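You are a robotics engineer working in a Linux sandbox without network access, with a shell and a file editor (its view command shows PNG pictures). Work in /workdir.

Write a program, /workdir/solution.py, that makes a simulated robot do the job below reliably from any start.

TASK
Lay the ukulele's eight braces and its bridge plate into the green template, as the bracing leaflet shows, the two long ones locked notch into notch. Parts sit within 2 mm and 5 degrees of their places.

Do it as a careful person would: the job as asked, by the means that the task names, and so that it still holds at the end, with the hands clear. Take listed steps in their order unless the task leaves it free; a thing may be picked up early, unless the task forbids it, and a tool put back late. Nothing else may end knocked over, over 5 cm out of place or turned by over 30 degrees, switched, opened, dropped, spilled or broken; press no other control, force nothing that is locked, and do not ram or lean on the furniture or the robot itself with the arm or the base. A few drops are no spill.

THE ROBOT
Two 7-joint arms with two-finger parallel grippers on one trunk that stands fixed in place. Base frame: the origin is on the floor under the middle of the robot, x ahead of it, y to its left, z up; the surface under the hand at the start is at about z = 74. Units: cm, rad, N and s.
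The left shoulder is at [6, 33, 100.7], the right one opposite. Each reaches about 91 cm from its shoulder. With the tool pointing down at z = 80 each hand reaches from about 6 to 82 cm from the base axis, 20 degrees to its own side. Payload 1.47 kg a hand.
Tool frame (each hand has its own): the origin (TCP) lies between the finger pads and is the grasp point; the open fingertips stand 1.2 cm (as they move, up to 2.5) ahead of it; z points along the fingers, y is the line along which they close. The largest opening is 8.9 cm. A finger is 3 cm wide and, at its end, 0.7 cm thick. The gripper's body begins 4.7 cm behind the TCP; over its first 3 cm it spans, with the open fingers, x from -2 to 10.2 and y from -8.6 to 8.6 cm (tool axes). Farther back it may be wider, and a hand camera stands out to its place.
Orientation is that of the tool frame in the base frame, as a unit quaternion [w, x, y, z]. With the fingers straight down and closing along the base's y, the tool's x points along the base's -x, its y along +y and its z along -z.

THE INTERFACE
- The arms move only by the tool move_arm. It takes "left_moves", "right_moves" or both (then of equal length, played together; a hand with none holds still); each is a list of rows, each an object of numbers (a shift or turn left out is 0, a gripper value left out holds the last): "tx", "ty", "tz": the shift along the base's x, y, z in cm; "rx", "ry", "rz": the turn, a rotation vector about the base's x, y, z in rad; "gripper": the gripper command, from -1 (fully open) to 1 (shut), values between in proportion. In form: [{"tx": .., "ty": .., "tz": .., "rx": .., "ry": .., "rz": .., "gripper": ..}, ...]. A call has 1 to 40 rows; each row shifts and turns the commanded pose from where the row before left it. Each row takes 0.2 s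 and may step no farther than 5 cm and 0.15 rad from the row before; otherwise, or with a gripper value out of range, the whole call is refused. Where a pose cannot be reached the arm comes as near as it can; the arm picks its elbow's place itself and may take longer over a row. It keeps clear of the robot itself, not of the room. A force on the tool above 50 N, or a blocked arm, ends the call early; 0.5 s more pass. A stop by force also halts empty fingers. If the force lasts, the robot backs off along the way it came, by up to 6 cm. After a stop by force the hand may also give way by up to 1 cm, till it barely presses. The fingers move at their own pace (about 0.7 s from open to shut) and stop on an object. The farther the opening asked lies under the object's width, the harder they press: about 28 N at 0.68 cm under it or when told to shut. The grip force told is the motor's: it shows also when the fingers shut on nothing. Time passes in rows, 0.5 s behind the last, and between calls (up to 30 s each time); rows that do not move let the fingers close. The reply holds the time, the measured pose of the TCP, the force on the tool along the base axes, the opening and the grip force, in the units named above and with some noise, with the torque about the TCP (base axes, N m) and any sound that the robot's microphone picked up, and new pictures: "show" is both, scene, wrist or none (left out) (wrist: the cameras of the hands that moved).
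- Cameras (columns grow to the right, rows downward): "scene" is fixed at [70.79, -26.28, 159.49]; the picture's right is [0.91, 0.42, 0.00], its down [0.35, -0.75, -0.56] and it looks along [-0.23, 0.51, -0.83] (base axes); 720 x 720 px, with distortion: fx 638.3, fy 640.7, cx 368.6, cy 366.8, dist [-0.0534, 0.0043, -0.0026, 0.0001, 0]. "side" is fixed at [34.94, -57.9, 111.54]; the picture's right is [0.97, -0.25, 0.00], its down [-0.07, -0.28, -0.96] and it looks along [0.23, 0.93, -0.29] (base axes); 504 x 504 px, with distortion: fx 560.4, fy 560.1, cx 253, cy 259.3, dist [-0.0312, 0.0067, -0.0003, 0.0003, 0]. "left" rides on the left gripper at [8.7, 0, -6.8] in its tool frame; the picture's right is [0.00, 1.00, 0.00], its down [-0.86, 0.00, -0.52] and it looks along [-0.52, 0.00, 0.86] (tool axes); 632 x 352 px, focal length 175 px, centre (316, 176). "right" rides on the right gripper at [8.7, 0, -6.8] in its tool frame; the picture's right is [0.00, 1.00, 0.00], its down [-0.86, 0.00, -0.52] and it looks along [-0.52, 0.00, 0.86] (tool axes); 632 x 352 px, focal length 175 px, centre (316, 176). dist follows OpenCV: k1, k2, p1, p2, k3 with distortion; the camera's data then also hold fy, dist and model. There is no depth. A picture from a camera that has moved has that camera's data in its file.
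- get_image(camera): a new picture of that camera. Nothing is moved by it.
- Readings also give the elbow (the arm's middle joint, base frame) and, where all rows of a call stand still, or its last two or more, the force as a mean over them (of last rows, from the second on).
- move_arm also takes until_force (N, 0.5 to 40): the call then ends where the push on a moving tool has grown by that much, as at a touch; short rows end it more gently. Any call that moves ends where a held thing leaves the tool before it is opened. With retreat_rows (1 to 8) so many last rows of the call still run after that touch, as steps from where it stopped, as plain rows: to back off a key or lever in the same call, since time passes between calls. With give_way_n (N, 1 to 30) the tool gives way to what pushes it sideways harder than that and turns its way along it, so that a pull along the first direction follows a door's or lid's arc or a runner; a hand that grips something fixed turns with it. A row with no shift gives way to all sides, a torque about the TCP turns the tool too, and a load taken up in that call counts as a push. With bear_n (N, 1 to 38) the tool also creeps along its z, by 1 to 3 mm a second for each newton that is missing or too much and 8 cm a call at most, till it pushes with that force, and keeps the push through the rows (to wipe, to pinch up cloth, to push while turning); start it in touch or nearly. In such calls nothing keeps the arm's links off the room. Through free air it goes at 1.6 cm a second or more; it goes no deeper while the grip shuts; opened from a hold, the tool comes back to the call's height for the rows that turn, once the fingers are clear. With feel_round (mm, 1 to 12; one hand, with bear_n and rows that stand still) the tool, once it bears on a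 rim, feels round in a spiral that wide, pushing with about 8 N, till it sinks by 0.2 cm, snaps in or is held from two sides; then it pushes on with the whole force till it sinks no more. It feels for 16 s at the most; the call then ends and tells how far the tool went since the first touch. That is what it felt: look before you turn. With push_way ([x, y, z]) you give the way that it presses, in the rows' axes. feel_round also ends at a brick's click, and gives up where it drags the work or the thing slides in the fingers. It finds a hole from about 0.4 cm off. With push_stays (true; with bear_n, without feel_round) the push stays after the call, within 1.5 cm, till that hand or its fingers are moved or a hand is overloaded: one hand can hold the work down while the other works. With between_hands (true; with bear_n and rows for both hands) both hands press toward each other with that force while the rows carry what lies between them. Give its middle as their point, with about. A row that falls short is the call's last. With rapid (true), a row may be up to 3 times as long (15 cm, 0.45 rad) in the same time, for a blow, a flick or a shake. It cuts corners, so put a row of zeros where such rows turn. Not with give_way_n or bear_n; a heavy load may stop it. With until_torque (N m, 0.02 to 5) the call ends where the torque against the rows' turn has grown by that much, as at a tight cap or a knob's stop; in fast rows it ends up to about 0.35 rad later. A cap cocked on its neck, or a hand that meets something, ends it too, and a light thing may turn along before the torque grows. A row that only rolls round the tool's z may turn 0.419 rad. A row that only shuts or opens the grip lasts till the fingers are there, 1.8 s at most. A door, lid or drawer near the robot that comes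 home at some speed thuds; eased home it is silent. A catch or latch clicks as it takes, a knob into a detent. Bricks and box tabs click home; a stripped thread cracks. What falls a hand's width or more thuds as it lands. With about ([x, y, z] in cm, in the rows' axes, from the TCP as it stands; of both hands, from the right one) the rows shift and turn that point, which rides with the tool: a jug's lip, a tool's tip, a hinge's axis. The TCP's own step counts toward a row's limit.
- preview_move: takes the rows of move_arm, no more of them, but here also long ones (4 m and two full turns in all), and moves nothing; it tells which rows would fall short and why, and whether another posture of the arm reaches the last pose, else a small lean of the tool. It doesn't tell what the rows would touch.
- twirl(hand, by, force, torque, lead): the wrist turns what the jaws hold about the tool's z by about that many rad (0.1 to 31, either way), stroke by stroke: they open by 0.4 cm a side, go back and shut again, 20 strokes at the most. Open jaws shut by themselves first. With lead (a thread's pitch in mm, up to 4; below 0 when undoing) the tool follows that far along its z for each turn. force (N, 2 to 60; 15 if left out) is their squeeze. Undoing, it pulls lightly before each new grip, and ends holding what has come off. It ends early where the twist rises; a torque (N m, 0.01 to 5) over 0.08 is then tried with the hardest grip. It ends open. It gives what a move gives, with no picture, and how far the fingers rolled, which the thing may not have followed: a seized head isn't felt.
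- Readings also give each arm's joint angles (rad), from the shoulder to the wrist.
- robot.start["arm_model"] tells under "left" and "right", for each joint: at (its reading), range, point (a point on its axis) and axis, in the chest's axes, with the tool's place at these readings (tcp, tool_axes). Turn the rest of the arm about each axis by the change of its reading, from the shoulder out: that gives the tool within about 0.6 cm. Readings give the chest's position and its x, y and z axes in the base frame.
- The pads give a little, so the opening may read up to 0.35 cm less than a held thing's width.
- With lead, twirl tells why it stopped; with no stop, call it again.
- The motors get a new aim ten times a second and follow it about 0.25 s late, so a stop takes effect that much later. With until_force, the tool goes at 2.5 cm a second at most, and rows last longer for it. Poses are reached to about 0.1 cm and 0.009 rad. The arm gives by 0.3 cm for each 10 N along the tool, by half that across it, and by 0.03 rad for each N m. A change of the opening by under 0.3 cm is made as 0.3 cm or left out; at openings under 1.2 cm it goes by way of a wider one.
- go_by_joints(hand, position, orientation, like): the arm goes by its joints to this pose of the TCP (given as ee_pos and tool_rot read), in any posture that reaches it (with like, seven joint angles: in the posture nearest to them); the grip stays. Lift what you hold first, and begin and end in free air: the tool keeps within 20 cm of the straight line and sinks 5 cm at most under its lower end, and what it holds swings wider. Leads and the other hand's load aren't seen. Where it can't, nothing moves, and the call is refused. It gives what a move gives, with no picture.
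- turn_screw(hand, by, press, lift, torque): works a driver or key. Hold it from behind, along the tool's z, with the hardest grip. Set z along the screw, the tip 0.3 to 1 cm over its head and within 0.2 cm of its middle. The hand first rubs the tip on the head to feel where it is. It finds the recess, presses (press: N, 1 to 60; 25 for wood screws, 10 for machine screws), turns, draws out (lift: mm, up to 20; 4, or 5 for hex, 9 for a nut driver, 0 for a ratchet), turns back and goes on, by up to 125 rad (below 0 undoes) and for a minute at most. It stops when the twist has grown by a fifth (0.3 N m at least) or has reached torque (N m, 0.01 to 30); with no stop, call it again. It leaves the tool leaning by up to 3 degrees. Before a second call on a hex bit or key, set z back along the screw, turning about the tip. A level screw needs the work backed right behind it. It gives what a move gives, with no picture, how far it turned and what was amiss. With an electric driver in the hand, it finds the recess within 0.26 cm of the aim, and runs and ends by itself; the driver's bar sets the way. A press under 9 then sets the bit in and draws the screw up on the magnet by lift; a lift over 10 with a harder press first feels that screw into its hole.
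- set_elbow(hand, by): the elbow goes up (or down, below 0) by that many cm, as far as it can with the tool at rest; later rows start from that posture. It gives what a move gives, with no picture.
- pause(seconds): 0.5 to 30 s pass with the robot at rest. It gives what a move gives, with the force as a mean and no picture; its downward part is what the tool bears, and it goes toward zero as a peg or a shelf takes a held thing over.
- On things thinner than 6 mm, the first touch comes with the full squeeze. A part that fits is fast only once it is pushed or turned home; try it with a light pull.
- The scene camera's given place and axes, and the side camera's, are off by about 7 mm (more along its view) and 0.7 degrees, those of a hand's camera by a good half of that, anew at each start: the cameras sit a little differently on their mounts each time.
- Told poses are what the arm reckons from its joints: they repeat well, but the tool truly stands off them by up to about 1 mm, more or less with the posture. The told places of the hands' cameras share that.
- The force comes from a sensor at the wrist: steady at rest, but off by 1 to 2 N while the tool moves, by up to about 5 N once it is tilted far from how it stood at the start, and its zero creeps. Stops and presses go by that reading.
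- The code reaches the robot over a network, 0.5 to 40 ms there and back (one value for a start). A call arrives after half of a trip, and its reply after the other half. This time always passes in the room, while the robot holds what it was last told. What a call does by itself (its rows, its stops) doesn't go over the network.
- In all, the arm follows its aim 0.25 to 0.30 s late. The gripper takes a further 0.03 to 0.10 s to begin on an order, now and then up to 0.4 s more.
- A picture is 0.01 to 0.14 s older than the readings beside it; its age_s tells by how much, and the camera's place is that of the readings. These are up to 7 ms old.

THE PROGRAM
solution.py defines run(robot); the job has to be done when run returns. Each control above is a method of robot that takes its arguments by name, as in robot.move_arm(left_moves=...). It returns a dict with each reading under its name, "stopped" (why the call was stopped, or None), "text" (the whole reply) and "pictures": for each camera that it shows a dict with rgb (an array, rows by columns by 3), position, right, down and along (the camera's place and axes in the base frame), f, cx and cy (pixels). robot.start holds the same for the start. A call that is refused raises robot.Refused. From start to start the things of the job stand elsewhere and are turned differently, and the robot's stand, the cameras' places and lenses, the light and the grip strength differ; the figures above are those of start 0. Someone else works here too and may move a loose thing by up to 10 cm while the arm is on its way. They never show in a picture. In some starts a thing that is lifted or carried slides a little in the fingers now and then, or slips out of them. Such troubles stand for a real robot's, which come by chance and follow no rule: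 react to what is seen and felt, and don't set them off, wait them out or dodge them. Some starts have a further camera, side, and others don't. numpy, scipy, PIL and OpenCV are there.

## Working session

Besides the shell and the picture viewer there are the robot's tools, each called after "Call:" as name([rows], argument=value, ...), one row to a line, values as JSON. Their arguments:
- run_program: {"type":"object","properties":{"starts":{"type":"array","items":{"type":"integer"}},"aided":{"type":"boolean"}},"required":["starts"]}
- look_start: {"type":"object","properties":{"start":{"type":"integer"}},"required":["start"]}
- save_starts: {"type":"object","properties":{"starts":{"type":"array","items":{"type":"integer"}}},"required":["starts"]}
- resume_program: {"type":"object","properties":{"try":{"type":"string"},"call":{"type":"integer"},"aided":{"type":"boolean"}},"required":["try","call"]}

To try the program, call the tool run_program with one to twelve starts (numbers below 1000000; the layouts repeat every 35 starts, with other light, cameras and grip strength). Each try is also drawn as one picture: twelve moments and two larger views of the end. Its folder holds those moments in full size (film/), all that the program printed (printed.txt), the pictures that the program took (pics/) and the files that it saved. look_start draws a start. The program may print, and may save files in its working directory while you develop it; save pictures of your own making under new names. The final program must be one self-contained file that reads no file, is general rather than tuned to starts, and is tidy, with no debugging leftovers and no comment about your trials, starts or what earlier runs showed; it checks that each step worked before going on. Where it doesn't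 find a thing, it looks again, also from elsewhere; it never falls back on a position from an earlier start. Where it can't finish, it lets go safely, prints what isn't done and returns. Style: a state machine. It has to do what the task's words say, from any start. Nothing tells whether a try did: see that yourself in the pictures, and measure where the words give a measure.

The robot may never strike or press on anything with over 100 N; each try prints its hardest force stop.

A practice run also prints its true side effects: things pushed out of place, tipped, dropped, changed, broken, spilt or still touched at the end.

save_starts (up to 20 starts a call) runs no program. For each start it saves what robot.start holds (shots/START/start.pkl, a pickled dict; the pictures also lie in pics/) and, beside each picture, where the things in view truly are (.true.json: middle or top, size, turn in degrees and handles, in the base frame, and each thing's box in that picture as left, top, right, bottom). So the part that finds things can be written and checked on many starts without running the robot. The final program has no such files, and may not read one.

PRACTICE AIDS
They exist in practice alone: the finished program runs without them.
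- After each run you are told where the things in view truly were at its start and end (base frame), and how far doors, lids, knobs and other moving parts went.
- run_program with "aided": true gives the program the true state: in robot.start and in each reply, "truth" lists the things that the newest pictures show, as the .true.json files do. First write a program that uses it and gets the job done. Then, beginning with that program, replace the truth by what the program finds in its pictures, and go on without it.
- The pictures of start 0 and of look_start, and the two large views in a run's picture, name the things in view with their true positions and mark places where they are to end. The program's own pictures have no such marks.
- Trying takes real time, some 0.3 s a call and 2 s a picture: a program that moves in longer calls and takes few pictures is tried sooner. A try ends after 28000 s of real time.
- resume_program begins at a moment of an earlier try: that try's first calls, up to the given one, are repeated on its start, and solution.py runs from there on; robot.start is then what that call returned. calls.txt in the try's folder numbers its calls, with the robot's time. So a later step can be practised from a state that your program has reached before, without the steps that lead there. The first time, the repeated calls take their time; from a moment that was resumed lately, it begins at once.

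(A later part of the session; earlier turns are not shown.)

```bash
cd /workdir; cat src/a_head* src/b_model* src/c_arm*
```

```text
"""Lays the ukulele's braces and bridge plate into the green template, in the leaflet's order.

The hand cameras measure the template and find the parts by their outlines. The states of Job are then, for each slot:

    find_part -> choose_grasp -> approach -> take -> align -> insert, lock or lay_plate -> release -> press

A part that cannot go straight into its slot is first drawn clear (drag), stood up (hand_over) or put down in the open
(set_aside). One that has been moved or has slipped out is looked for again (examine, search). inspect ends the job.
"""
from collections import Counter
from copy import copy
from dataclasses import dataclass, replace
from functools import lru_cache, partial
from itertools import product

import cv2
import numpy as np
from scipy.spatial.transform import Rotation

rad = np.radians
UP = np.array([0.0, 0.0, 1.0])
DOWN = np.diag([-1.0, 1.0, -1.0])


def turn(vector):
    return Rotation.from_rotvec(vector).as_matrix()


def turn_of(matrix):
    return Rotation.from_matrix(matrix).as_rotvec()


def about_z(angle):
    return turn([0.0, 0.0, angle])


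def wrap(angle, period=2 * np.pi):
    return (angle + period / 2) % period - period / 2


def unit(angle):
    return np.array([np.cos(angle), np.sin(angle)])


def at(xy, z):
    return np.array([xy[0], xy[1], z], float)


# ---------------------------------------------------------------- the kit
# Template frame: origin where the two long slots cross, v toward the neck, heights from its top.

SLOT_DEPTH = 0.38
SLOT_PLAY = 0.05               # on each side of a part
TEMPLATE_OVER_TABLE = 2.26
BOARD_OVER_TABLE = 1.6
BOARD = (-14.0, 14.0, -20.05, 17.7, 3.0)     # u from, to; v from, to; corner radius
# The template's edge: its distance from the origin every 10 degrees, from the neck round to the tail.
TEMPLATE_EDGE = (15.9, 16.0, 16.3, 15.9, 14.4, 11.9, 9.5, 8.3, 8.0, 8.2, 9.0,
                 10.7, 13.5, 16.1, 17.7, 18.4, 18.6, 18.5, 18.3)
BAND = 0.75                    # the pale soundboard shows round the template, level with the slots' floors
NOTCH_AT = -2.0                # along a cross brace, from its middle


@dataclass(frozen=True)
class Kind:
    name: str
    length: float
    width: float
    height: float
    end_height: float
    scallop: float             # length of each carved end
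    grip_height: float         # of the fingertips over the part's underside
    short_side: float = 0.0    # of the trapezoid plate, which lies toward its +y
    notch: str = ""
    toppled: "Kind" = None     # the brace that this is, lying on its side with its top toward +y ...
    inverted: bool = False     # ... or upside down

    @property
    def standing(self):
        return self.toppled or self

    @property
    def handed(self):
        """Whether a half turn makes a difference."""
        return bool(self.notch or self.short_side or self.toppled)

    def top(self, s):
        rise = np.clip((self.length / 2 - np.abs(s)) / self.scallop, 0, 1)
        return self.end_height + (self.height - self.end_height) * rise ** 2

    def corners(self, play=0.0):
        a, b = self.length / 2 + play, self.width / 2 + play
        if self.short_side:
            return np.array([[-a - 1.4 * play, -b], [a + 1.4 * play, -b],
                             [self.short_side / 2 + 0.4 * play, b], [-self.short_side / 2 - 0.4 * play, b]])
        return np.array([[-a, -b], [a, -b], [a, b], [-a, b]])


LOWER = Kind("lower cross brace", 21.0, 0.7, 1.5, 0.35, 3.5, 0.5, notch="top")
UPPER = Kind("upper cross brace", 21.0, 0.7, 1.5, 0.35, 3.5, 0.5, notch="under")
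NECK = Kind("neck brace", 10.4, 1.4, 0.8, 0.45, 3.0, 0.33)
TRANSVERSE = Kind("transverse bar", 15.8, 0.9, 1.6, 0.4, 3.5, 0.5)
PLATE = Kind("bridge plate", 10.8, 2.4, 0.4, 0.4, 1.0, 0.0, short_side=6.0)
LONG_TONE = Kind("long tone bar", 14.0, 0.6, 1.3, 0.4, 3.2, 0.5)
SHORT_TONE = Kind("short tone bar", 10.0, 0.6, 1.2, 0.4, 3.2, 0.5)
FINGER = Kind("finger brace", 3.6, 0.6, 1.0, 0.45, 1.35, 0.42)
REST = Kind("plate rest", 5.4, 4.0, 0.8, 0.8, 1.0, 0.0)


@lru_cache(None)
def postures(kind):
    """A part standing and, if it is a brace, on its side and upside down."""
    if kind is PLATE:
        return (kind,)
    name, length, width, height = kind.name, kind.length, kind.width, kind.height
    return (kind, Kind(name, length, height, width, width, kind.scallop, 0.1, toppled=kind),
            Kind(name, length, width, height, height, kind.scallop, 0.2, toppled=kind, inverted=True))


@dataclass(frozen=True)
class Slot:
    kind: Kind
    u: float
    v: float
    angle: float
    side: int = 1              # the wall, along the part's y, that the part is laid against

    def corners(self):
        return self.kind.corners(SLOT_PLAY) @ about_z(self.angle)[:2, :2].T + [self.u, self.v]


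SLOTS = (                      # in the leaflet's order
    Slot(LOWER, 1.414, -1.414, rad(-45), side=-1),
    Slot(UPPER, -1.414, -1.414, rad(225)),
    Slot(NECK, 0.0, 13.66, 0.0),
    Slot(TRANSVERSE, 0.0, 10.96, 0.0),
    Slot(PLATE, 0.0, -5.786, 0.0),
    Slot(LONG_TONE, -0.4, -10.97, rad(-14)),
    Slot(SHORT_TONE, -0.6, -14.37, rad(-14)),
    Slot(FINGER, 7.43, -3.79, rad(225)),
    Slot(FINGER, -7.43, -3.79, rad(-45)),
)


@dataclass
class Frame:
    """A place and axes in the base frame."""
    origin: np.ndarray
    axes: np.ndarray

    @staticmethod
    def level(xy, z, yaw):
        return Frame(at(xy, z), about_z(yaw))

    @property
    def yaw(self):
        return float(np.arctan2(self.axes[1, 0], self.axes[0, 0]))

    def out(self, points):
        return points @ self.axes.T + self.origin

    def into(self, points):
        return (points - self.origin) @ self.axes

    def then(self, inner):
        return Frame(self.out(inner.origin), self.axes @ inner.axes)

    def relative(self, other):
        return Frame(self.into(other.origin), self.axes.T @ other.axes)

    def inverse(self):
        return Frame(-self.origin @ self.axes, self.axes.T)

    def nudged(self, six):
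        return self.then(Frame(np.array(six[:3], float), turn(six[3:])))

    def half_turned(self):
        return self.nudged([0, 0, 0, 0, 0, np.pi])


def rim(corners, spacing, margin=0.0):
    """Points along a polygon's sides, with the outward normals there."""
    points, normals = [], []
    for a, b in zip(corners, np.roll(corners, -1, axis=0)):
        length = np.linalg.norm(b - a)
        d = (b - a) / length
        s = np.linspace(margin, length - margin, max(3, int(length / spacing)))
        points.append(a + s[:, None] * d)
        normals.append(np.tile([d[1], -d[0]], (len(s), 1)))
    return np.vstack(points), np.vstack(normals)


def outside(corners, points):
    """Distance of points outside a convex polygon (less at its corners, below 0 within)."""
    d = np.roll(corners, -1, axis=0) - corners
    normals = np.stack([d[:, 1], -d[:, 0]], 1) / np.linalg.norm(d, axis=1)[:, None]
    return (points[..., :2] @ normals.T - np.sum(corners * normals, 1)).max(-1)


def outside_board(template, points):
    u0, u1, v0, v1, radius = BOARD
    q = template.into(points)[..., :2] - [(u0 + u1) / 2, (v0 + v1) / 2]
    q = np.abs(q) - [(u1 - u0) / 2 - radius, (v1 - v0) / 2 - radius]
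    return np.linalg.norm(np.maximum(q, 0), axis=-1) + np.minimum(q.max(-1), 0) - radius


def flat(points, z=0.0):
    return np.concatenate([points, np.broadcast_to(np.asarray(z, float), points.shape[:-1])[..., None]], -1)


# ---------------------------------------------------------------- the arms

SHOULDER = {"left": np.array([6.0, 33.0, 100.7]), "right": np.array([6.0, -33.0, 100.7])}
WRIST_MIDDLE = -np.pi          # tool yaw less the arm's heading, with the last joint at zero
WRIST_RANGE = rad(155)
CAMERA_ON_TOOL = np.array([8.7, 0.0, -6.8])
GIVE = 0.03                    # cm for each N along the tool
ARM_REACH = 64.0               # shoulder to wrist joint, not quite stretched


def heading(hand, p):
    return np.arctan2(p[1] - SHOULDER[hand][1], p[0] - SHOULDER[hand][0])


def wound(hand, p, yaw):
    """The same yaw, in the winding that the last joint allows at p."""
    middle = heading(hand, p) + WRIST_MIDDLE
    return middle + wrap(yaw - middle)


def attitude(yaw, tilt=(0.0, 0.0)):
    """Tool axes for a yaw and a lean (about the tool's x and y) off straight down."""
    return about_z(yaw) @ DOWN @ turn([tilt[0], tilt[1], 0.0])


def yaw_and_tilt(axes):
    lean = np.cross(-UP, axes[:, 2])
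    lean *= np.arccos(np.clip(-axes[2, 2], -1, 1)) / max(np.linalg.norm(lean), 1e-9)
    upright = turn(-lean) @ axes
    return np.arctan2(-upright[1, 0], -upright[0, 0]), (upright.T @ lean)[:2]


def pose_of(frame):
    return (frame.origin, *yaw_and_tilt(frame.axes))


def between(a, b, t):
    """The pose at that share of the way from a to b. The lean changes evenly in the base's axes."""
    p, yaw = (u + t * (v - u) for u, v in zip(a[:2], b[:2]))
    leans = [attitude(pose[1])[:, :2] @ pose[2] for pose in (a, b)]
    return p, yaw, (leans[0] + t * (leans[1] - leans[0])) @ attitude(yaw)[:, :2]


def in_reach(hand, p, yaw, tilt=(0.0, 0.0), slack=0.0):
    if abs(wrap(yaw - heading(hand, p) - WRIST_MIDDLE)) > WRIST_RANGE:
        return False
    if hand == "right" and heading(hand, p) > 1.05:          # under the parked left arm
        return False
    axis = attitude(yaw, tilt)[:, 2]
    flange = p - 24.7 * axis - SHOULDER[hand]
    across = flange - (flange @ axis) * axis
    wrist = flange - 7.6 * across / np.linalg.norm(across)
    span = np.linalg.norm(wrist)
    if not 28.0 < span < ARM_REACH + slack:
        return False
    rise = np.arcsin(wrist[2] / span) + np.arccos(min(1.0, (span ** 2 - 346) / (59.5 * span)))
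    return np.cos(rise) > -0.2                   # the upper arm does not lean far back


def grip_for(opening):
    return float(np.clip(1.0 - opening / 4.44, -1.0, 1.0))


def tip_ahead(opening):
    """How far the fingertips stand ahead of the TCP."""
    return float(np.interp(opening, [0, 1.1, 1.8, 2.6, 4.4, 8.9], [2.43, 2.50, 2.53, 2.51, 2.36, 1.22]))


class Slipped(Exception):
    """The held part has left the fingers."""


class Arm:
    """One arm, moved to absolute poses. Keeps track of the commanded pose."""

    def __init__(self, robot, hand):
        self.robot, self.hand = robot, hand
        self.held = None               # the part in the fingers, in the tool frame
        self.camera_error = np.zeros(6)
        self.white_balance = np.ones(3, np.float32)
        self.read(robot.start)
        self.resync()

    def read(self, reply):
        self.reply = reply
        w, x, y, z = reply[self.hand + "_tool_rot"]
        self.R = Rotation.from_quat([x, y, z, w]).as_matrix()
        self.p = np.array(reply[self.hand + "_ee_pos"], float)
        self.force = np.array(reply.get(self.hand + "_mean force", reply[self.hand + "_ft_force"]), float)
        self.opening = reply[self.hand + "_opening"]
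        self.joints = np.array(reply[self.hand + "_joint angles"], float)

    def resync(self):
        """Takes the measured pose as the commanded one."""
        yaw, self.tilt = yaw_and_tilt(self.R)
        self.aim, self.yaw = self.p.copy(), wound(self.hand, self.p, yaw)

    @property
    def frame(self):
        return Frame(self.p, self.R)

    @property
    def pose(self):
        return self.aim, self.yaw, self.tilt

    def rows(self, p, yaw, tilt, step):
        lean = np.linalg.norm(attitude(yaw, tilt)[:, 2] - attitude(self.yaw, self.tilt)[:, 2])
        swing = np.hypot(yaw - self.yaw, lean)
        n = max(1, int(np.ceil(max(np.linalg.norm(p - self.aim) / step, swing / 0.12))))
        while True:
            axes = [attitude(*between(self.pose, (p, yaw, tilt), t)[1:]) for t in np.linspace(0, 1, n + 1)]
            turns = [turn_of(b @ a.T) for a, b in zip(axes, axes[1:])]
            if np.linalg.norm(turns, axis=1).max() < 0.145:
                break
            n += 1
        keys = ("tx", "ty", "tz", "rx", "ry", "rz")
        rows = [dict(zip(keys, map(float, np.r_[(p - self.aim) / n, by]))) for by in turns]
        self.aim, self.yaw, self.tilt = p, yaw, tilt
        return rows

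    def send(self, rows, **options):
        """Plays the rows. False where the move was stopped on its way."""
        for first in range(0, len(rows), 40):
            last = first + 40 >= len(rows)
            extra = {k: v for k, v in options.items() if last or k != "show"}
            self.read(self.robot.move_arm(**{self.hand + "_moves": rows[first:first + 40]}, **extra))
            if self.held and (self.opening < 0.2 or "left the tool" in (self.reply["stopped"] or "")):
                self.resync()
                raise Slipped
            if self.reply["stopped"] or "out of reach" in self.reply["text"]:
                aim = self.pose
                self.resync()
                if "on the row's line" in self.reply["text"]:
                    way = np.array([rows[0][key] for key in ("tx", "ty", "tz")])
                    self.aim, self.yaw, self.tilt = aim[0] + way * (way @ (self.p - aim[0])) / (way @ way), *aim[1:]
                    if "bear_n" in options:
                        self.aim[2] = self.p[2]
                return False
        if "bear_n" in options:
            self.aim[2] = self.p[2] - GIVE * options["bear_n"]
        return True

    def off_aim(self):
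        """How far the tool stands from its commanded pose, as the shift of a point 12 cm out."""
        angle = np.linalg.norm(turn_of(self.R.T @ attitude(self.yaw, self.tilt)))
        return max(np.linalg.norm(self.p - self.aim), 12 * angle)

    def move(self, *poses, step=4.0, opening=None, rest=0, **options):
        """Goes through poses (position, yaw, tilt); what a pose leaves out stays."""
        rows = []
        for pose in poses:
            p, yaw, tilt = (tuple(pose) + (None, None))[:3]
            p = np.array(p, float)
            rows += self.rows(p, self.yaw if yaw is None else wound(self.hand, p, yaw),
                              self.tilt if tilt is None else np.array(tilt, float), step)
        rows += [{} for _ in range(rest)]
        if opening is not None:
            rows[0]["gripper"] = grip_for(opening)
        return self.send(rows, **options)

    def shift(self, by, **options):
        return self.move((self.aim + by,), **options)

    def set_opening(self, opening):
        rows = [{"gripper": grip_for(opening)}, {}]
        if not self.send(rows):                  # a stop halts the fingers on their way
            self.send(rows)

    def let_go(self, gap):
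        width, self.held = max(self.held.kind.width, self.opening), None
        self.set_opening(width + 2 * gap)

    def back_off(self, by):
        return self.shift(-by * self.R[:, 2], step=2.5)

    def feel(self, way, force=2.5, step=0.12, **options):
        """Moves slowly that way. True if it met something."""
        if not self.shift(way, step=step, until_force=force, **options):
            return True
        way = way / np.linalg.norm(way)
        short = (self.aim - self.p) @ way
        if short > 0.25:
            self.aim = self.aim - short * way
        return short > 0.25

    def slide(self, way, usual, **options):
        """Feels along that way for a wall. A stop well short of the usual distance is tried again."""
        start, length = self.p, np.linalg.norm(way)
        if not self.feel(way, step=0.08, **options):
            return False
        gone = (self.p - start) @ way / length
        return gone > 0.7 * usual or self.feel(way * (1 - gone / length), step=0.08, **options)

    def askew(self):
        return abs(self.joints[2]) > 0.25

    def set_posture(self, p, yaw, tilt=(0.0, 0.0)):
        """Goes to a pose by the joints, with the elbow upright and the wrist unwound."""
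        side = 1.0 if self.hand == "right" else -1.0
        twist = wrap(yaw - heading(self.hand, p) - WRIST_MIDDLE)
        like = [side * heading(self.hand, p), 0.1, 0.0, 1.9, 0.0, 1.1, -side * twist]
        x, y, z, w = Rotation.from_matrix(attitude(yaw, tilt)).as_quat()
        try:
            self.read(self.robot.go_by_joints(hand=self.hand, position=[float(v) for v in p],
                                              orientation=[float(v) for v in (w, x, y, z)],
                                              like=[float(v) for v in like]))
        except self.robot.Refused:
            return
        self.aim, self.yaw, self.tilt = np.array(p, float), wound(self.hand, p, yaw), np.array(tilt, float)
        if self.off_aim() > 0.3:
            self.resync()
```

```bash
cd /workdir; cat src/g_plan.py
```

```text
# ---------------------------------------------------------------- choosing grasps

LOOK_FROM = 4.5                # how far back along its fingers the hand looks before it grasps
RELEASE_GAP = 0.35
CARRY_OVER_TEMPLATE = 2.8
HANDS_APART = 3.8              # along a brace that goes from hand to hand
HUB = {"left": (-10.0, 0.0, 0.0), "right": (-12.0, -28.0, 0.0)}      # open air, in the template frame


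def block(xs, ys, zs):
    return np.array(list(product(xs, ys, zs)), float)


def finger_points(opening):
    """The fingertips, in the tool frame."""
    tip, half = tip_ahead(opening), opening / 2
    return block(np.linspace(-1.5, 1.5, 7), (-half - 0.7, -half, half, half + 0.7), (tip, tip - 0.6))


@lru_cache(None)
def hand_points(opening):
    """The surface of the hand with its camera, in the tool frame."""
    tip, half = tip_ahead(opening), opening / 2
    across, widest = np.linspace(-1.5, 1.5, 5), 5.1 + 0.8 * half
    pieces = [finger_points(opening)]
    for y, z in ((half + 1.37, tip - 0.8), (half + 1.37, tip - 1.6), (half + 1.37, tip - 2.4), (half + 1.7, tip - 3.8),
                 ((half + 1.7 + widest) / 2, tip - 5.0), (widest, tip - 6.2), (widest, tip - 7.5)):
        pieces.append(block(across, (-y, y), (z,)))
    pieces.append(block((-2.2, 2.2), (-5.3, 0, 5.3), (-4.7, -8.0)))
    pieces.append(block((-5.7,), (-2.5, 2.5), (-7.5, -13.0)))
    pieces.append(block((7.0, 10.6), (-2.3, 2.3), (-5.0, -9.0)))
    pieces += [flat(np.array([5.6 * unit(a) for a in rad(np.arange(0, 360, 30))]), z) for z in (-13.0, -19.0, -26.0)]
    return np.vstack(pieces)


@dataclass
class Grasp:
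    hand: str
    p: np.ndarray
    yaw: float
    tilt: tuple
    opening: float
    by_ends: bool = False
    direct: bool = False       # whether the part can go from it straight into its slot, or into the other hand
    drag: np.ndarray = None    # for shut fingers: how far they move the part along the table ...
    run_up: float = 0.0        # ... and, where they push it from behind, how far they go before they meet it

    @property
    def frame(self):
        return Frame(self.p, attitude(self.yaw, self.tilt))

    @property
    def pose(self):
        return self.p, self.yaw, self.tilt

    def lookout(self, room, part):
        """A pose short of the grasp, with the camera as nearly over the part's end as there is room for."""
        ahead = self.frame.axes[:, 0] * [1, 1, 0]
        ahead /= np.linalg.norm(ahead)
        p = self.backed_off(LOOK_FROM)
        short = (self.frame.axes @ CAMERA_ON_TOOL + p) @ ahead + 0.5 - (part.points() @ ahead).max()
        for share in (1.0, 0.6, 0.3):
            there = replace(self, p=p - share * max(short, 0.0) * ahead)
            if in_reach(self.hand, *there.pose) and there.clearance(room, []) > min(1.0, self.clearance(room, [])):
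                return there
        return replace(self, p=p)

    def backed_off(self, by):
        return self.p - by * self.frame.axes[:, 2]

    def reachable(self):
        return all(in_reach(self.hand, self.backed_off(by), self.yaw, self.tilt) for by in (0.0, LOOK_FROM))

    def clearance(self, room, things):
        for other in room.shunned:
            near = np.linalg.norm(other.p - self.p) < 1.6 and abs(wrap(other.yaw - self.yaw)) < 0.8
            if near and other.hand == self.hand:
                return -9.0
        return room.clearance(self.frame.out(hand_points(round(self.opening, 1))), things)

    def carried(self, source, target):
        """The same hold on a part that has gone from one level frame to another."""
        return replace(self, p=target.out(source.into(self.p)), yaw=self.yaw + target.yaw - source.yaw)


def plumb_grasp(part, hand, flip, along, gap, aside=0.0, higher=0.0):
    """Straight down across the part, with a gap on either side."""
    opening = part.kind.width + 2 * gap
    p = part.frame.out(np.array([along, aside, part.kind.grip_height + higher])) + tip_ahead(opening) * UP
    return Grasp(hand, p, part.frame.yaw + flip * np.pi, (0.0, 0.0), opening)


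def leaning_grasp(part, hand, yaw, tilt, along, gap, lowest, bite):
    """The fingers round the part at a lean, their lowest corner that high over its underside.

    None where either side of the part comes less than the bite between them."""
    axes, points, opening = attitude(yaw, tilt), part.points(), part.kind.width + 2 * gap
    floor = part.frame.out(np.array([along, 0.0, 0.0]))[2]
    shares = np.linspace(0, 1, 6)[:, None, None]
    points = (points + shares * (part.frame.out(edges_of(part.kind)[0] * [1, 1, 0]) - points)).reshape(-1, 3)
    corner = np.array([-np.clip(4 * axes[2, 0], -1.2, 1.2), 0.0, tip_ahead(opening)])
    p = part.frame.out(np.array([along, 0.0, 0.3])) - axes @ corner
    for _ in range(3):
        p[2] = floor + lowest - (finger_points(opening) @ axes[2]).min()
        q = (points - p) @ axes
        q = q[(np.abs(q[:, 0]) < 1.6) & (q[:, 2] < tip_ahead(opening) + 0.1)]
        if len(q) < 4:
            return None
        opening = max(np.ptp(q[:, 1]), part.kind.width) + 2 * gap
        p = p + axes[:, 1] * (q[:, 1].max() + q[:, 1].min()) / 2
    p[2] = floor + lowest - (finger_points(opening) @ axes[2]).min()
    q = (points - p) @ axes
    deep = q[(np.abs(q[:, 0]) < 1.4) & (q[:, 2] < tip_ahead(opening) - min(bite, part.kind.height / 2))]
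    sides = part.frame.into(deep @ axes.T + p)[:, 1]
    if len(deep) < 4 or np.ptp(sides) < 0.9 * part.kind.width:
        return None
    return Grasp(hand, p, yaw, tilt, float(opening))


def places_along(kind):
    """Where along a part it may be held, the best first."""
    limit = 0.3 if kind is PLATE or kind.standing is FINGER else kind.length / 2 - kind.scallop + 0.3 + (kind is NECK)
    places = [s for s in np.arange(-7.0, 7.1, 0.5) if abs(s) <= limit]
    return sorted((s for s in places if not (kind.notch and abs(s - NOTCH_AT) < 1.0)), key=abs)


def seat_of(room, slot):
    return room.template.then(Frame.level((slot.u, slot.v), -SLOT_DEPTH, slot.angle))


def seating(room, part, grasp, slot, laid):
    """The level frame in which the left hand, holding the part so, can lay it into the slot."""
    seat, best = seat_of(room, slot), None
    for frame in [seat] + [seat.half_turned()] * (not part.kind.handed):
        there = grasp.carried(part.frame, frame)
        points = there.frame.out(hand_points(round(part.kind.width + 2 * RELEASE_GAP, 1)))
        twist = abs(wrap(there.yaw - heading("left", there.p) - WRIST_MIDDLE))
        if there.reachable() and all(other.distance(points).min() > 0.3 for other in laid):
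            best = min(best or (np.inf, None), (twist, frame), key=lambda entry: entry[0])


def direct_grasp(room, part, slot, things, laid):
    """A plumb grasp by the left hand that also suits the slot; for a toppled brace, one that suits the other hand."""
    if part.kind.toppled:
        along = 1.35 if part.kind.toppled is FINGER else HANDS_APART / 2
        grasps = [plumb_grasp(part, hand, flip, side * along, 0.6) for hand, flip in (("right", 1), ("left", 0))
                  for side in (1, -1)]
        return next((replace(grasp, direct=True) for grasp in grasps
                     if grasp.reachable() and grasp.clearance(room, things) > 0.35), None)
    spare = max(0.0, part.kind.height - part.kind.grip_height - 0.55)
    options = []
    for (gap, need, cost), along, flip in product(((0.6, 0.35, 0), (0.4, 0.25, 3), (0.27, 0.14, 6)),
                                                  places_along(part.kind), (0, 1)):
        for aside, higher in ((0, 0), (0, spare), (0.1, spare), (-0.1, spare)):
            options.append((cost + abs(along) + 3 * higher + 10 * abs(aside), gap, need, along, flip, aside, higher))
    for _, gap, need, along, flip, aside, higher in sorted(options):
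        grasp = plumb_grasp(part, "left", flip, along, gap, aside, higher)
        if grasp.reachable() and grasp.clearance(room, things) > need and seating(room, part, grasp, slot, laid):
            return replace(grasp, direct=True)
    return None


def end_grasp(room, part, things):
    """A short brace taken by its two ends, for which the fingers need room on one side of it only."""
    if part.kind.standing is not FINGER:
        return None
    options = []
    reaches = np.arange(0.3, 2.8, 0.3)
    for pitch, turned, reach, gap in product(range(-48, 49, 8), range(-18, 19, 6), reaches, (0.6, 0.35)):
        skew = FINGER.length / 2 * np.sin(rad(abs(turned)))
        if 0.25 + skew < reach < 2.8 - skew and (reach + skew) * np.tan(rad(abs(pitch))) < 0.29:
            cost = abs(pitch) + abs(turned) + 10 * abs(reach - 1.5) - 40 * gap
            options.append((cost, rad(pitch), rad(turned), reach, gap))
    for (_, pitch, turned, reach, gap), hand, flip in product(sorted(options), ("right", "left"), (1, -1)):
        yaw, opening = part.frame.yaw + flip * np.pi / 2 + turned, FINGER.length + 2 * gap
        axes, side = attitude(yaw, (0.0, pitch)), -1.0 if pitch > 0 else 1.0
        corner = part.frame.origin + side * reach * attitude(yaw)[:, 0]          # the fingertips' lowest
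        p = corner - axes @ [side * 1.5, 0.0, tip_ahead(opening)]
        grasp = Grasp(hand, p, yaw, (0.0, pitch), opening, by_ends=True)
        if grasp.reachable() and grasp.clearance(room, things) > 0.25:
            return grasp
    return None


def any_grasp(room, part, things, tight=False):
    """The least leaning grasp, by either hand, that will do to move the part somewhere better."""
    gap, need, bite, limit = (0.28, 0.12, 0.3, 99) if tight else (0.5, 0.3, 0.45, 30)
    leans = [(np.abs(lean) @ [1.0, 0.4, 0.7], *lean)
             for lean in product(range(-30, 31, 5), range(-48, 49, 8), range(-30, 31, 10))]
    lows = (0.0,) if part.kind is PLATE else (0.15, 0.3, 0.45)
    for _, roll, pitch, turned in sorted(lean for lean in leans if lean[0] <= limit):
        for hand, flip in product(("right", "left"), (0, 1)):
            yaw, tilt = part.frame.yaw + flip * np.pi + rad(turned), (rad(roll), rad(pitch))
            axes = attitude(yaw, tilt)
            for along in (along for along in places_along(part.kind) if along % 1 == 0):
                rough = Grasp(hand, part.frame.out(np.array([along, 0.0, 0.8])) - 2.5 * axes[:, 2], yaw, tilt, 1.2)
                if not in_reach(hand, rough.p, yaw, tilt, 1.5) or rough.clearance(room, []) < need - 0.9:
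                    continue
                for lowest in lows:
                    grasp = leaning_grasp(part, hand, yaw, tilt, along, gap, lowest, bite)
                    if grasp and grasp.reachable() and grasp.clearance(room, things) > need:
                        return grasp
    return None


def stray_grasp(room, part, things):
    """The plumb grasp with the most room for the fingers, of a part that lies on the board or on other things."""
    room, kind, options = replace(room, sunk=1.2), part.kind, []
    limit = max(kind.length / 2 - 1.5, 1.5)
    gaps = (1.2, 0.7, 0.4) if kind is PLATE else (0.7, 0.4)
    for gap, along, depth, hand, flip in product(gaps, np.linspace(-limit, limit, 9), (0.9, 0.5), SHOULDER, (0, 1)):
        higher = max(kind.top(max(abs(along) - 1.0, 0.0)) - depth, 0.0) - kind.grip_height
        grasp = plumb_grasp(part, hand, flip, along, gap, higher=higher)
        if grasp.reachable() and grasp.clearance(room, []) > 0.1:
            twist = abs(wrap(grasp.yaw - heading(hand, grasp.p) - WRIST_MIDDLE))
            cost = 0.4 * abs(along) / limit - 0.5 * depth - gap + 0.02 * twist + 0.1 * (hand == "right")
            clearance = grasp.clearance(room, things)
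            options.append((cost - 2 * min(clearance, 0.4) + 2 * (clearance < 0), grasp))
    return min(options, key=lambda option: option[0], default=(0.0, None))[1]


def touches(room, part, things):
    """Ways to press the shut fingers on the part's top, the steadiest first, and how far off its middle they bear."""
    kind, options = part.kind, []
    leans = {(roll * size, pitch * size) for roll, pitch in product((-1, 0, 1), repeat=2) for size in (10, 20, 30, 40)}
    end = max(kind.length / 2 - kind.scallop - 0.5 * (kind is not NECK), 0.0) // 0.5 * 0.5
    top = part.points()[edges_of(kind)[0][:, 2] > kind.height - 0.15]
    asides = np.arange(-0.3, 0.31, 0.3) if kind.width < 1 else np.arange(-0.9, 0.91, 0.3)
    for (roll, pitch), turned, along, aside in product(sorted(leans), range(0, 360, 30), {0.0, -end, end}, asides):
        yaw, tilt = part.frame.yaw + rad(turned), (rad(roll), rad(pitch))
        axes = attitude(yaw, tilt)
        face = part.frame.out(np.array([along, aside, kind.height]))
        tips = finger_points(0.0) @ axes.T + face - tip_ahead(0.0) * axes[:, 2]
        lowest = part.frame.into(tips[tips[:, 2] < tips[:, 2].min() + 0.01].mean(0))
        rises = (top - face) @ axes[:, 2] / axes[2, 2]
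        q = (top - rises[:, None] * UP - face) @ axes
        under = (np.abs(q[:, 0]) < 1.5) & (np.abs(q[:, 1]) < 0.7)
        on_edge = abs(lowest[1]) < kind.width / 2 and kind.top(lowest[0]) == kind.height
        if not under.any() and not on_edge:
            continue
        rise = kind.height - lowest[2] if on_edge else rises[under].max()
        bears = lowest if on_edge else part.frame.into(top[under & (rises > rise - 0.02)].mean(0))
        if lowest[2] + rise < 0.3:
            continue
        p = face + rise * UP - tip_ahead(0.0) * axes[:, 2]
        slope = np.degrees(np.arcsin(abs(axes[:, 2] @ part.frame.axes[:, 1])))
        risk = max(0.45 - kind.width / 2 + abs(lowest[1]), 0.0) * (slope > 5) if on_edge else 0.05 * max(slope - 20, 0)
        hands = [touch for touch in (Grasp(hand, p, yaw, tilt, 0.0) for hand in ("left", "right")) if touch.reachable()]
        clearance = hands[0].clearance(room, things) if hands else 0.0
        cost = abs(roll) + abs(pitch) + 0.3 * abs(wrap(turned, 180)) + 20 * abs(aside) + 8 * abs(along) + 150 * risk
        options += [(cost - 80 * min(clearance, 0.6), touch, bears[1]) for touch in hands if clearance > 0.15]
    return [option[1:] for option in sorted(options, key=lambda option: option[0])]


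def pushes(room, part, way, things):
    """Ways to set the shut fingers down behind a narrow brace and push it that way by its end, the surest first."""
    kind, run_up, options = part.kind, 0.8, []
    if kind.toppled or kind.width > 1.0:
        return []
    face = block(np.linspace(-1.5, 1.5, 31), np.linspace(-0.7, 0.7, 15), (tip_ahead(0.0),))
    for roll, pitch, turned in product((0, -7, 7, -10, 10, -15, 15, -25, 25), (0, -25, 25), range(0, 360, 90)):
        yaw, tilt = part.frame.yaw + rad(turned), (rad(roll), rad(pitch))
        x, y, z = (face @ attitude(yaw, tilt).T @ part.frame.axes).T
        front = (way * x).max()
        nose = y[(way * x > front - 0.05) & (z < z.min() + kind.end_height - 0.15)]
        for aside in np.arange(-1.0, 1.01, 0.1) if len(nose) else ():
            overlap = (kind.width + np.ptp(nose)) / 2 - abs(aside)
            p = part.frame.out(np.array([-way * (kind.length / 2 + run_up + front), aside - nose.mean(), -z.min()]))
            hands = [push for push in (Grasp(hand, p, yaw, tilt, 0.0, run_up=run_up) for hand in SHOULDER)
                     if overlap > 0.15 and push.reachable()]
            clearance = hands[0].clearance(room, things) if hands else 0.0
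            cost = 0.01 * (abs(roll) + abs(pitch)) - 4 * min(overlap - 0.1, clearance, 0.6) - min(overlap, 1.0)
            options += [(cost, push) for push in hands if clearance > 0.05]
    return [push for _, push in sorted(options, key=lambda option: option[0])]


def elbow_room(room, part, things):
    """How clear of all else the best of a few grasps of the part is, less something for a lean or a long reach."""
    best = -np.inf
    places = [along for along in places_along(part.kind) if along % 2 == 0]
    for (roll, pitch), flip, along in product(((0, 0), (15, 0), (-15, 0), (0, 30), (0, -30)), (0, 1), places):
        most = 0.9 - 0.02 * abs(roll) - 0.01 * abs(pitch)
        if most <= best:
            break
        yaw, tilt = part.frame.yaw + flip * np.pi, (rad(roll), rad(pitch))
        p = part.frame.out(np.array([along, 0.0, 0.5 + 0.025 * abs(pitch)])) - 2.5 * attitude(yaw, tilt)[:, 2]
        clearance = min(Grasp("left", p, yaw, tilt, part.kind.width + 1.0).clearance(room, things), most)
        if clearance > best:
            best = max(best, clearance - 1.0 * (not any(in_reach(hand, p, yaw, tilt) for hand in SHOULDER)))
    return best


def rolls_over(kind, aside, angle):
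    """Whether a part topples that is pressed so far off its middle and drawn at so many degrees to its length."""
    return abs(aside + 0.55 * kind.height * np.sin(rad(angle))) > kind.width / 2 + 0.01


def better_places(room, part, things):
    """Shifts along the table that leave more room to grasp the part, the best first, with their angles to it."""
    points = part.points()
    gap = min(room.clearance(points, things), 0.4) - 0.05
    now, shifts = elbow_room(room, part, things), []
    for angle in range(0, 360, 10):
        if rolls_over(part.kind, 0.0, angle):
            continue
        before = now
        for distance in range(1, 15 if angle % 180 else 25):
            shift = flat(distance * unit(part.frame.yaw + rad(angle)))
            if room.clearance(points + shift, things) < gap:
                break
            if distance > 4 and distance % 2:
                continue
            then = elbow_room(room, Part(part.kind, Frame(part.frame.origin + shift, part.frame.axes)), things)
            if then > now + 0.2:                 # better still where the part may fall a little short
                cost = 0.04 * distance - then - (then > 0.35) + 0.25 * max(then - before, 0.0)
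                shifts.append((cost, angle, tuple(shift)))
            before = then
    return [(angle, np.array(shift)) for _, angle, shift in sorted(shifts)]


def any_drag(room, part, things):
    """A push from behind, or else a touch on its top, that moves the part to where there is more room to grasp it."""
    shifts = better_places(room, part, things)

    def options():
        behind = lru_cache(lambda angle: pushes(room, part, np.cos(rad(angle)), things)[:150])
        yield from ((push, shift) for angle, shift in shifts if angle % 180 == 0 for push in behind(angle))
        on_top = touches(room, part, things)[:150] if shifts else []
        yield from ((touch, shift) for angle, shift in shifts[:40] for touch, aside in on_top
                    if not rolls_over(part.kind, aside, angle))

    for grasp, shift in options():
        whole = shift * (1 + grasp.run_up / np.linalg.norm(shift))
        way = (replace(grasp, p=grasp.p + share * whole) for share in np.linspace(1.0, 0.125, 8))
        need = 0.05 if grasp.run_up else 0.15
        if all(step.reachable() and step.clearance(room, things) > need for step in way):
            return replace(grasp, drag=shift)
    return None


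def meeting(room, lying, hand, along):
    """Where a toppled brace is held out to the other hand: its frame, and that hand's grasp and hold on it."""
    right, kind = hand == "right", lying.toppled
    lean, height, foot = np.pi / 4, 3.5, (-kind.height / 2, kind.width / 2)
    if lying.inverted:
        lean, height, foot = np.pi / 2, 12.0, (0.0, kind.height)
    x, _, z = room.template.origin
    offered = Frame(np.array([x - 19.0, 0.0, z + height]), about_z(0.0 if right else np.pi) @ turn([lean, 0.0, 0.0]))
    standing = offered.nudged([0.0, *foot, -2 * lean, 0.0, 0.0])
    place = np.array([along - np.sign(along) * HANDS_APART, 0.0, 0.15 + tip_ahead(kind.width)])
    tool = Frame(place, attitude(np.pi * right))
    grasp = Grasp("left" if right else "right", *pose_of(standing.then(tool)), kind.width + 1.2)
    return offered, grasp, Part(kind, tool.inverse())


def clear_route(room, arm, goal):
    """Poses by which the hand and its load get to the goal pose, clear of the room on the way."""
    points = hand_points(round(arm.opening, 1))
    if arm.held:
        points = np.vstack([points, arm.held.points()[::5]])
    start = arm.pose
    goal = (goal[0], wound(arm.hand, goal[0], goal[1]), np.array(goal[2], float))
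    lowest = min((points @ attitude(*pose[1:])[2]).min() for pose in (start, goal))
    least_height = room.template.origin[2] + CARRY_OVER_TEMPLATE + (not arm.held) - lowest
    height = max(goal[0][2], least_height)
    lift = height if in_reach(arm.hand, at(start[0], height), *start[1:]) else least_height
    start = (at(start[0], max(start[0][2], lift)), *start[1:])
    end = (at(goal[0], height), *goal[1:])
    hub = at(room.template.out(np.array(HUB[arm.hand])), height)
    routes = [[end], [(start[0], *end[1:]), end], [(end[0], *start[1:]), end],
              [(hub, *start[1:]), (hub, *end[1:]), end]]

    def clearance(route):
        least = np.inf
        for a, b in zip([start] + route, route):
            for t in np.linspace(0, 1, 2 + int(np.linalg.norm(b[0] - a[0]) / 2 + abs(b[1] - a[1]) / 0.1)):
                p, yaw, tilt = between(a, b, t)
                least = min(least, room.clearance(p + points @ attitude(yaw, tilt).T, []),
                            9 if in_reach(arm.hand, p, yaw, tilt, 0.7) else -0.2)
        return least

    enough = min(1.5, clearance([start]), room.clearance(end[0] + points @ attitude(*end[1:]).T, [])) - 0.1
    return [start] + max(routes, key=lambda route: min(clearance(route), enough)) + [goal]


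def parking_place(room, arm, slot, things, laid):
    """Where on the open table the hand can put its part down, best for a direct grasp."""
    kind, now = arm.held.kind, arm.frame.then(arm.held.frame)
    spots = [room.template.out(np.array([u, v, -TEMPLATE_OVER_TABLE]))
             for u in np.arange(-29.0, -3.0, 3.0) for v in np.arange(-35.0, 22.0, 3.0)]
    options = [(np.linalg.norm(spot - now.origin) + 6 * abs(angle), tuple(spot), angle)
               for spot in spots for angle in rad(np.arange(-180, 180, 30))
               if np.linalg.norm((spot - now.origin)[:2]) > 2.0]
    free = None
    for _, spot, angle in sorted(options):
        there = Part(kind, Frame.level(spot, room.table, now.yaw + angle))
        grasp = Grasp(arm.hand, *pose_of(there.frame.then(arm.held.frame.inverse())), arm.opening + 1.5)
        if grasp.reachable() and room.clearance(there.points(), things) > 2.5 and grasp.clearance(room, things) > 1.5:
            free = free or there
            handy = in_reach("left", there.middle + 3 * UP, np.pi, slack=-3.0)
            if handy and direct_grasp(room, there, slot, things, laid):
                return there
    return free
```

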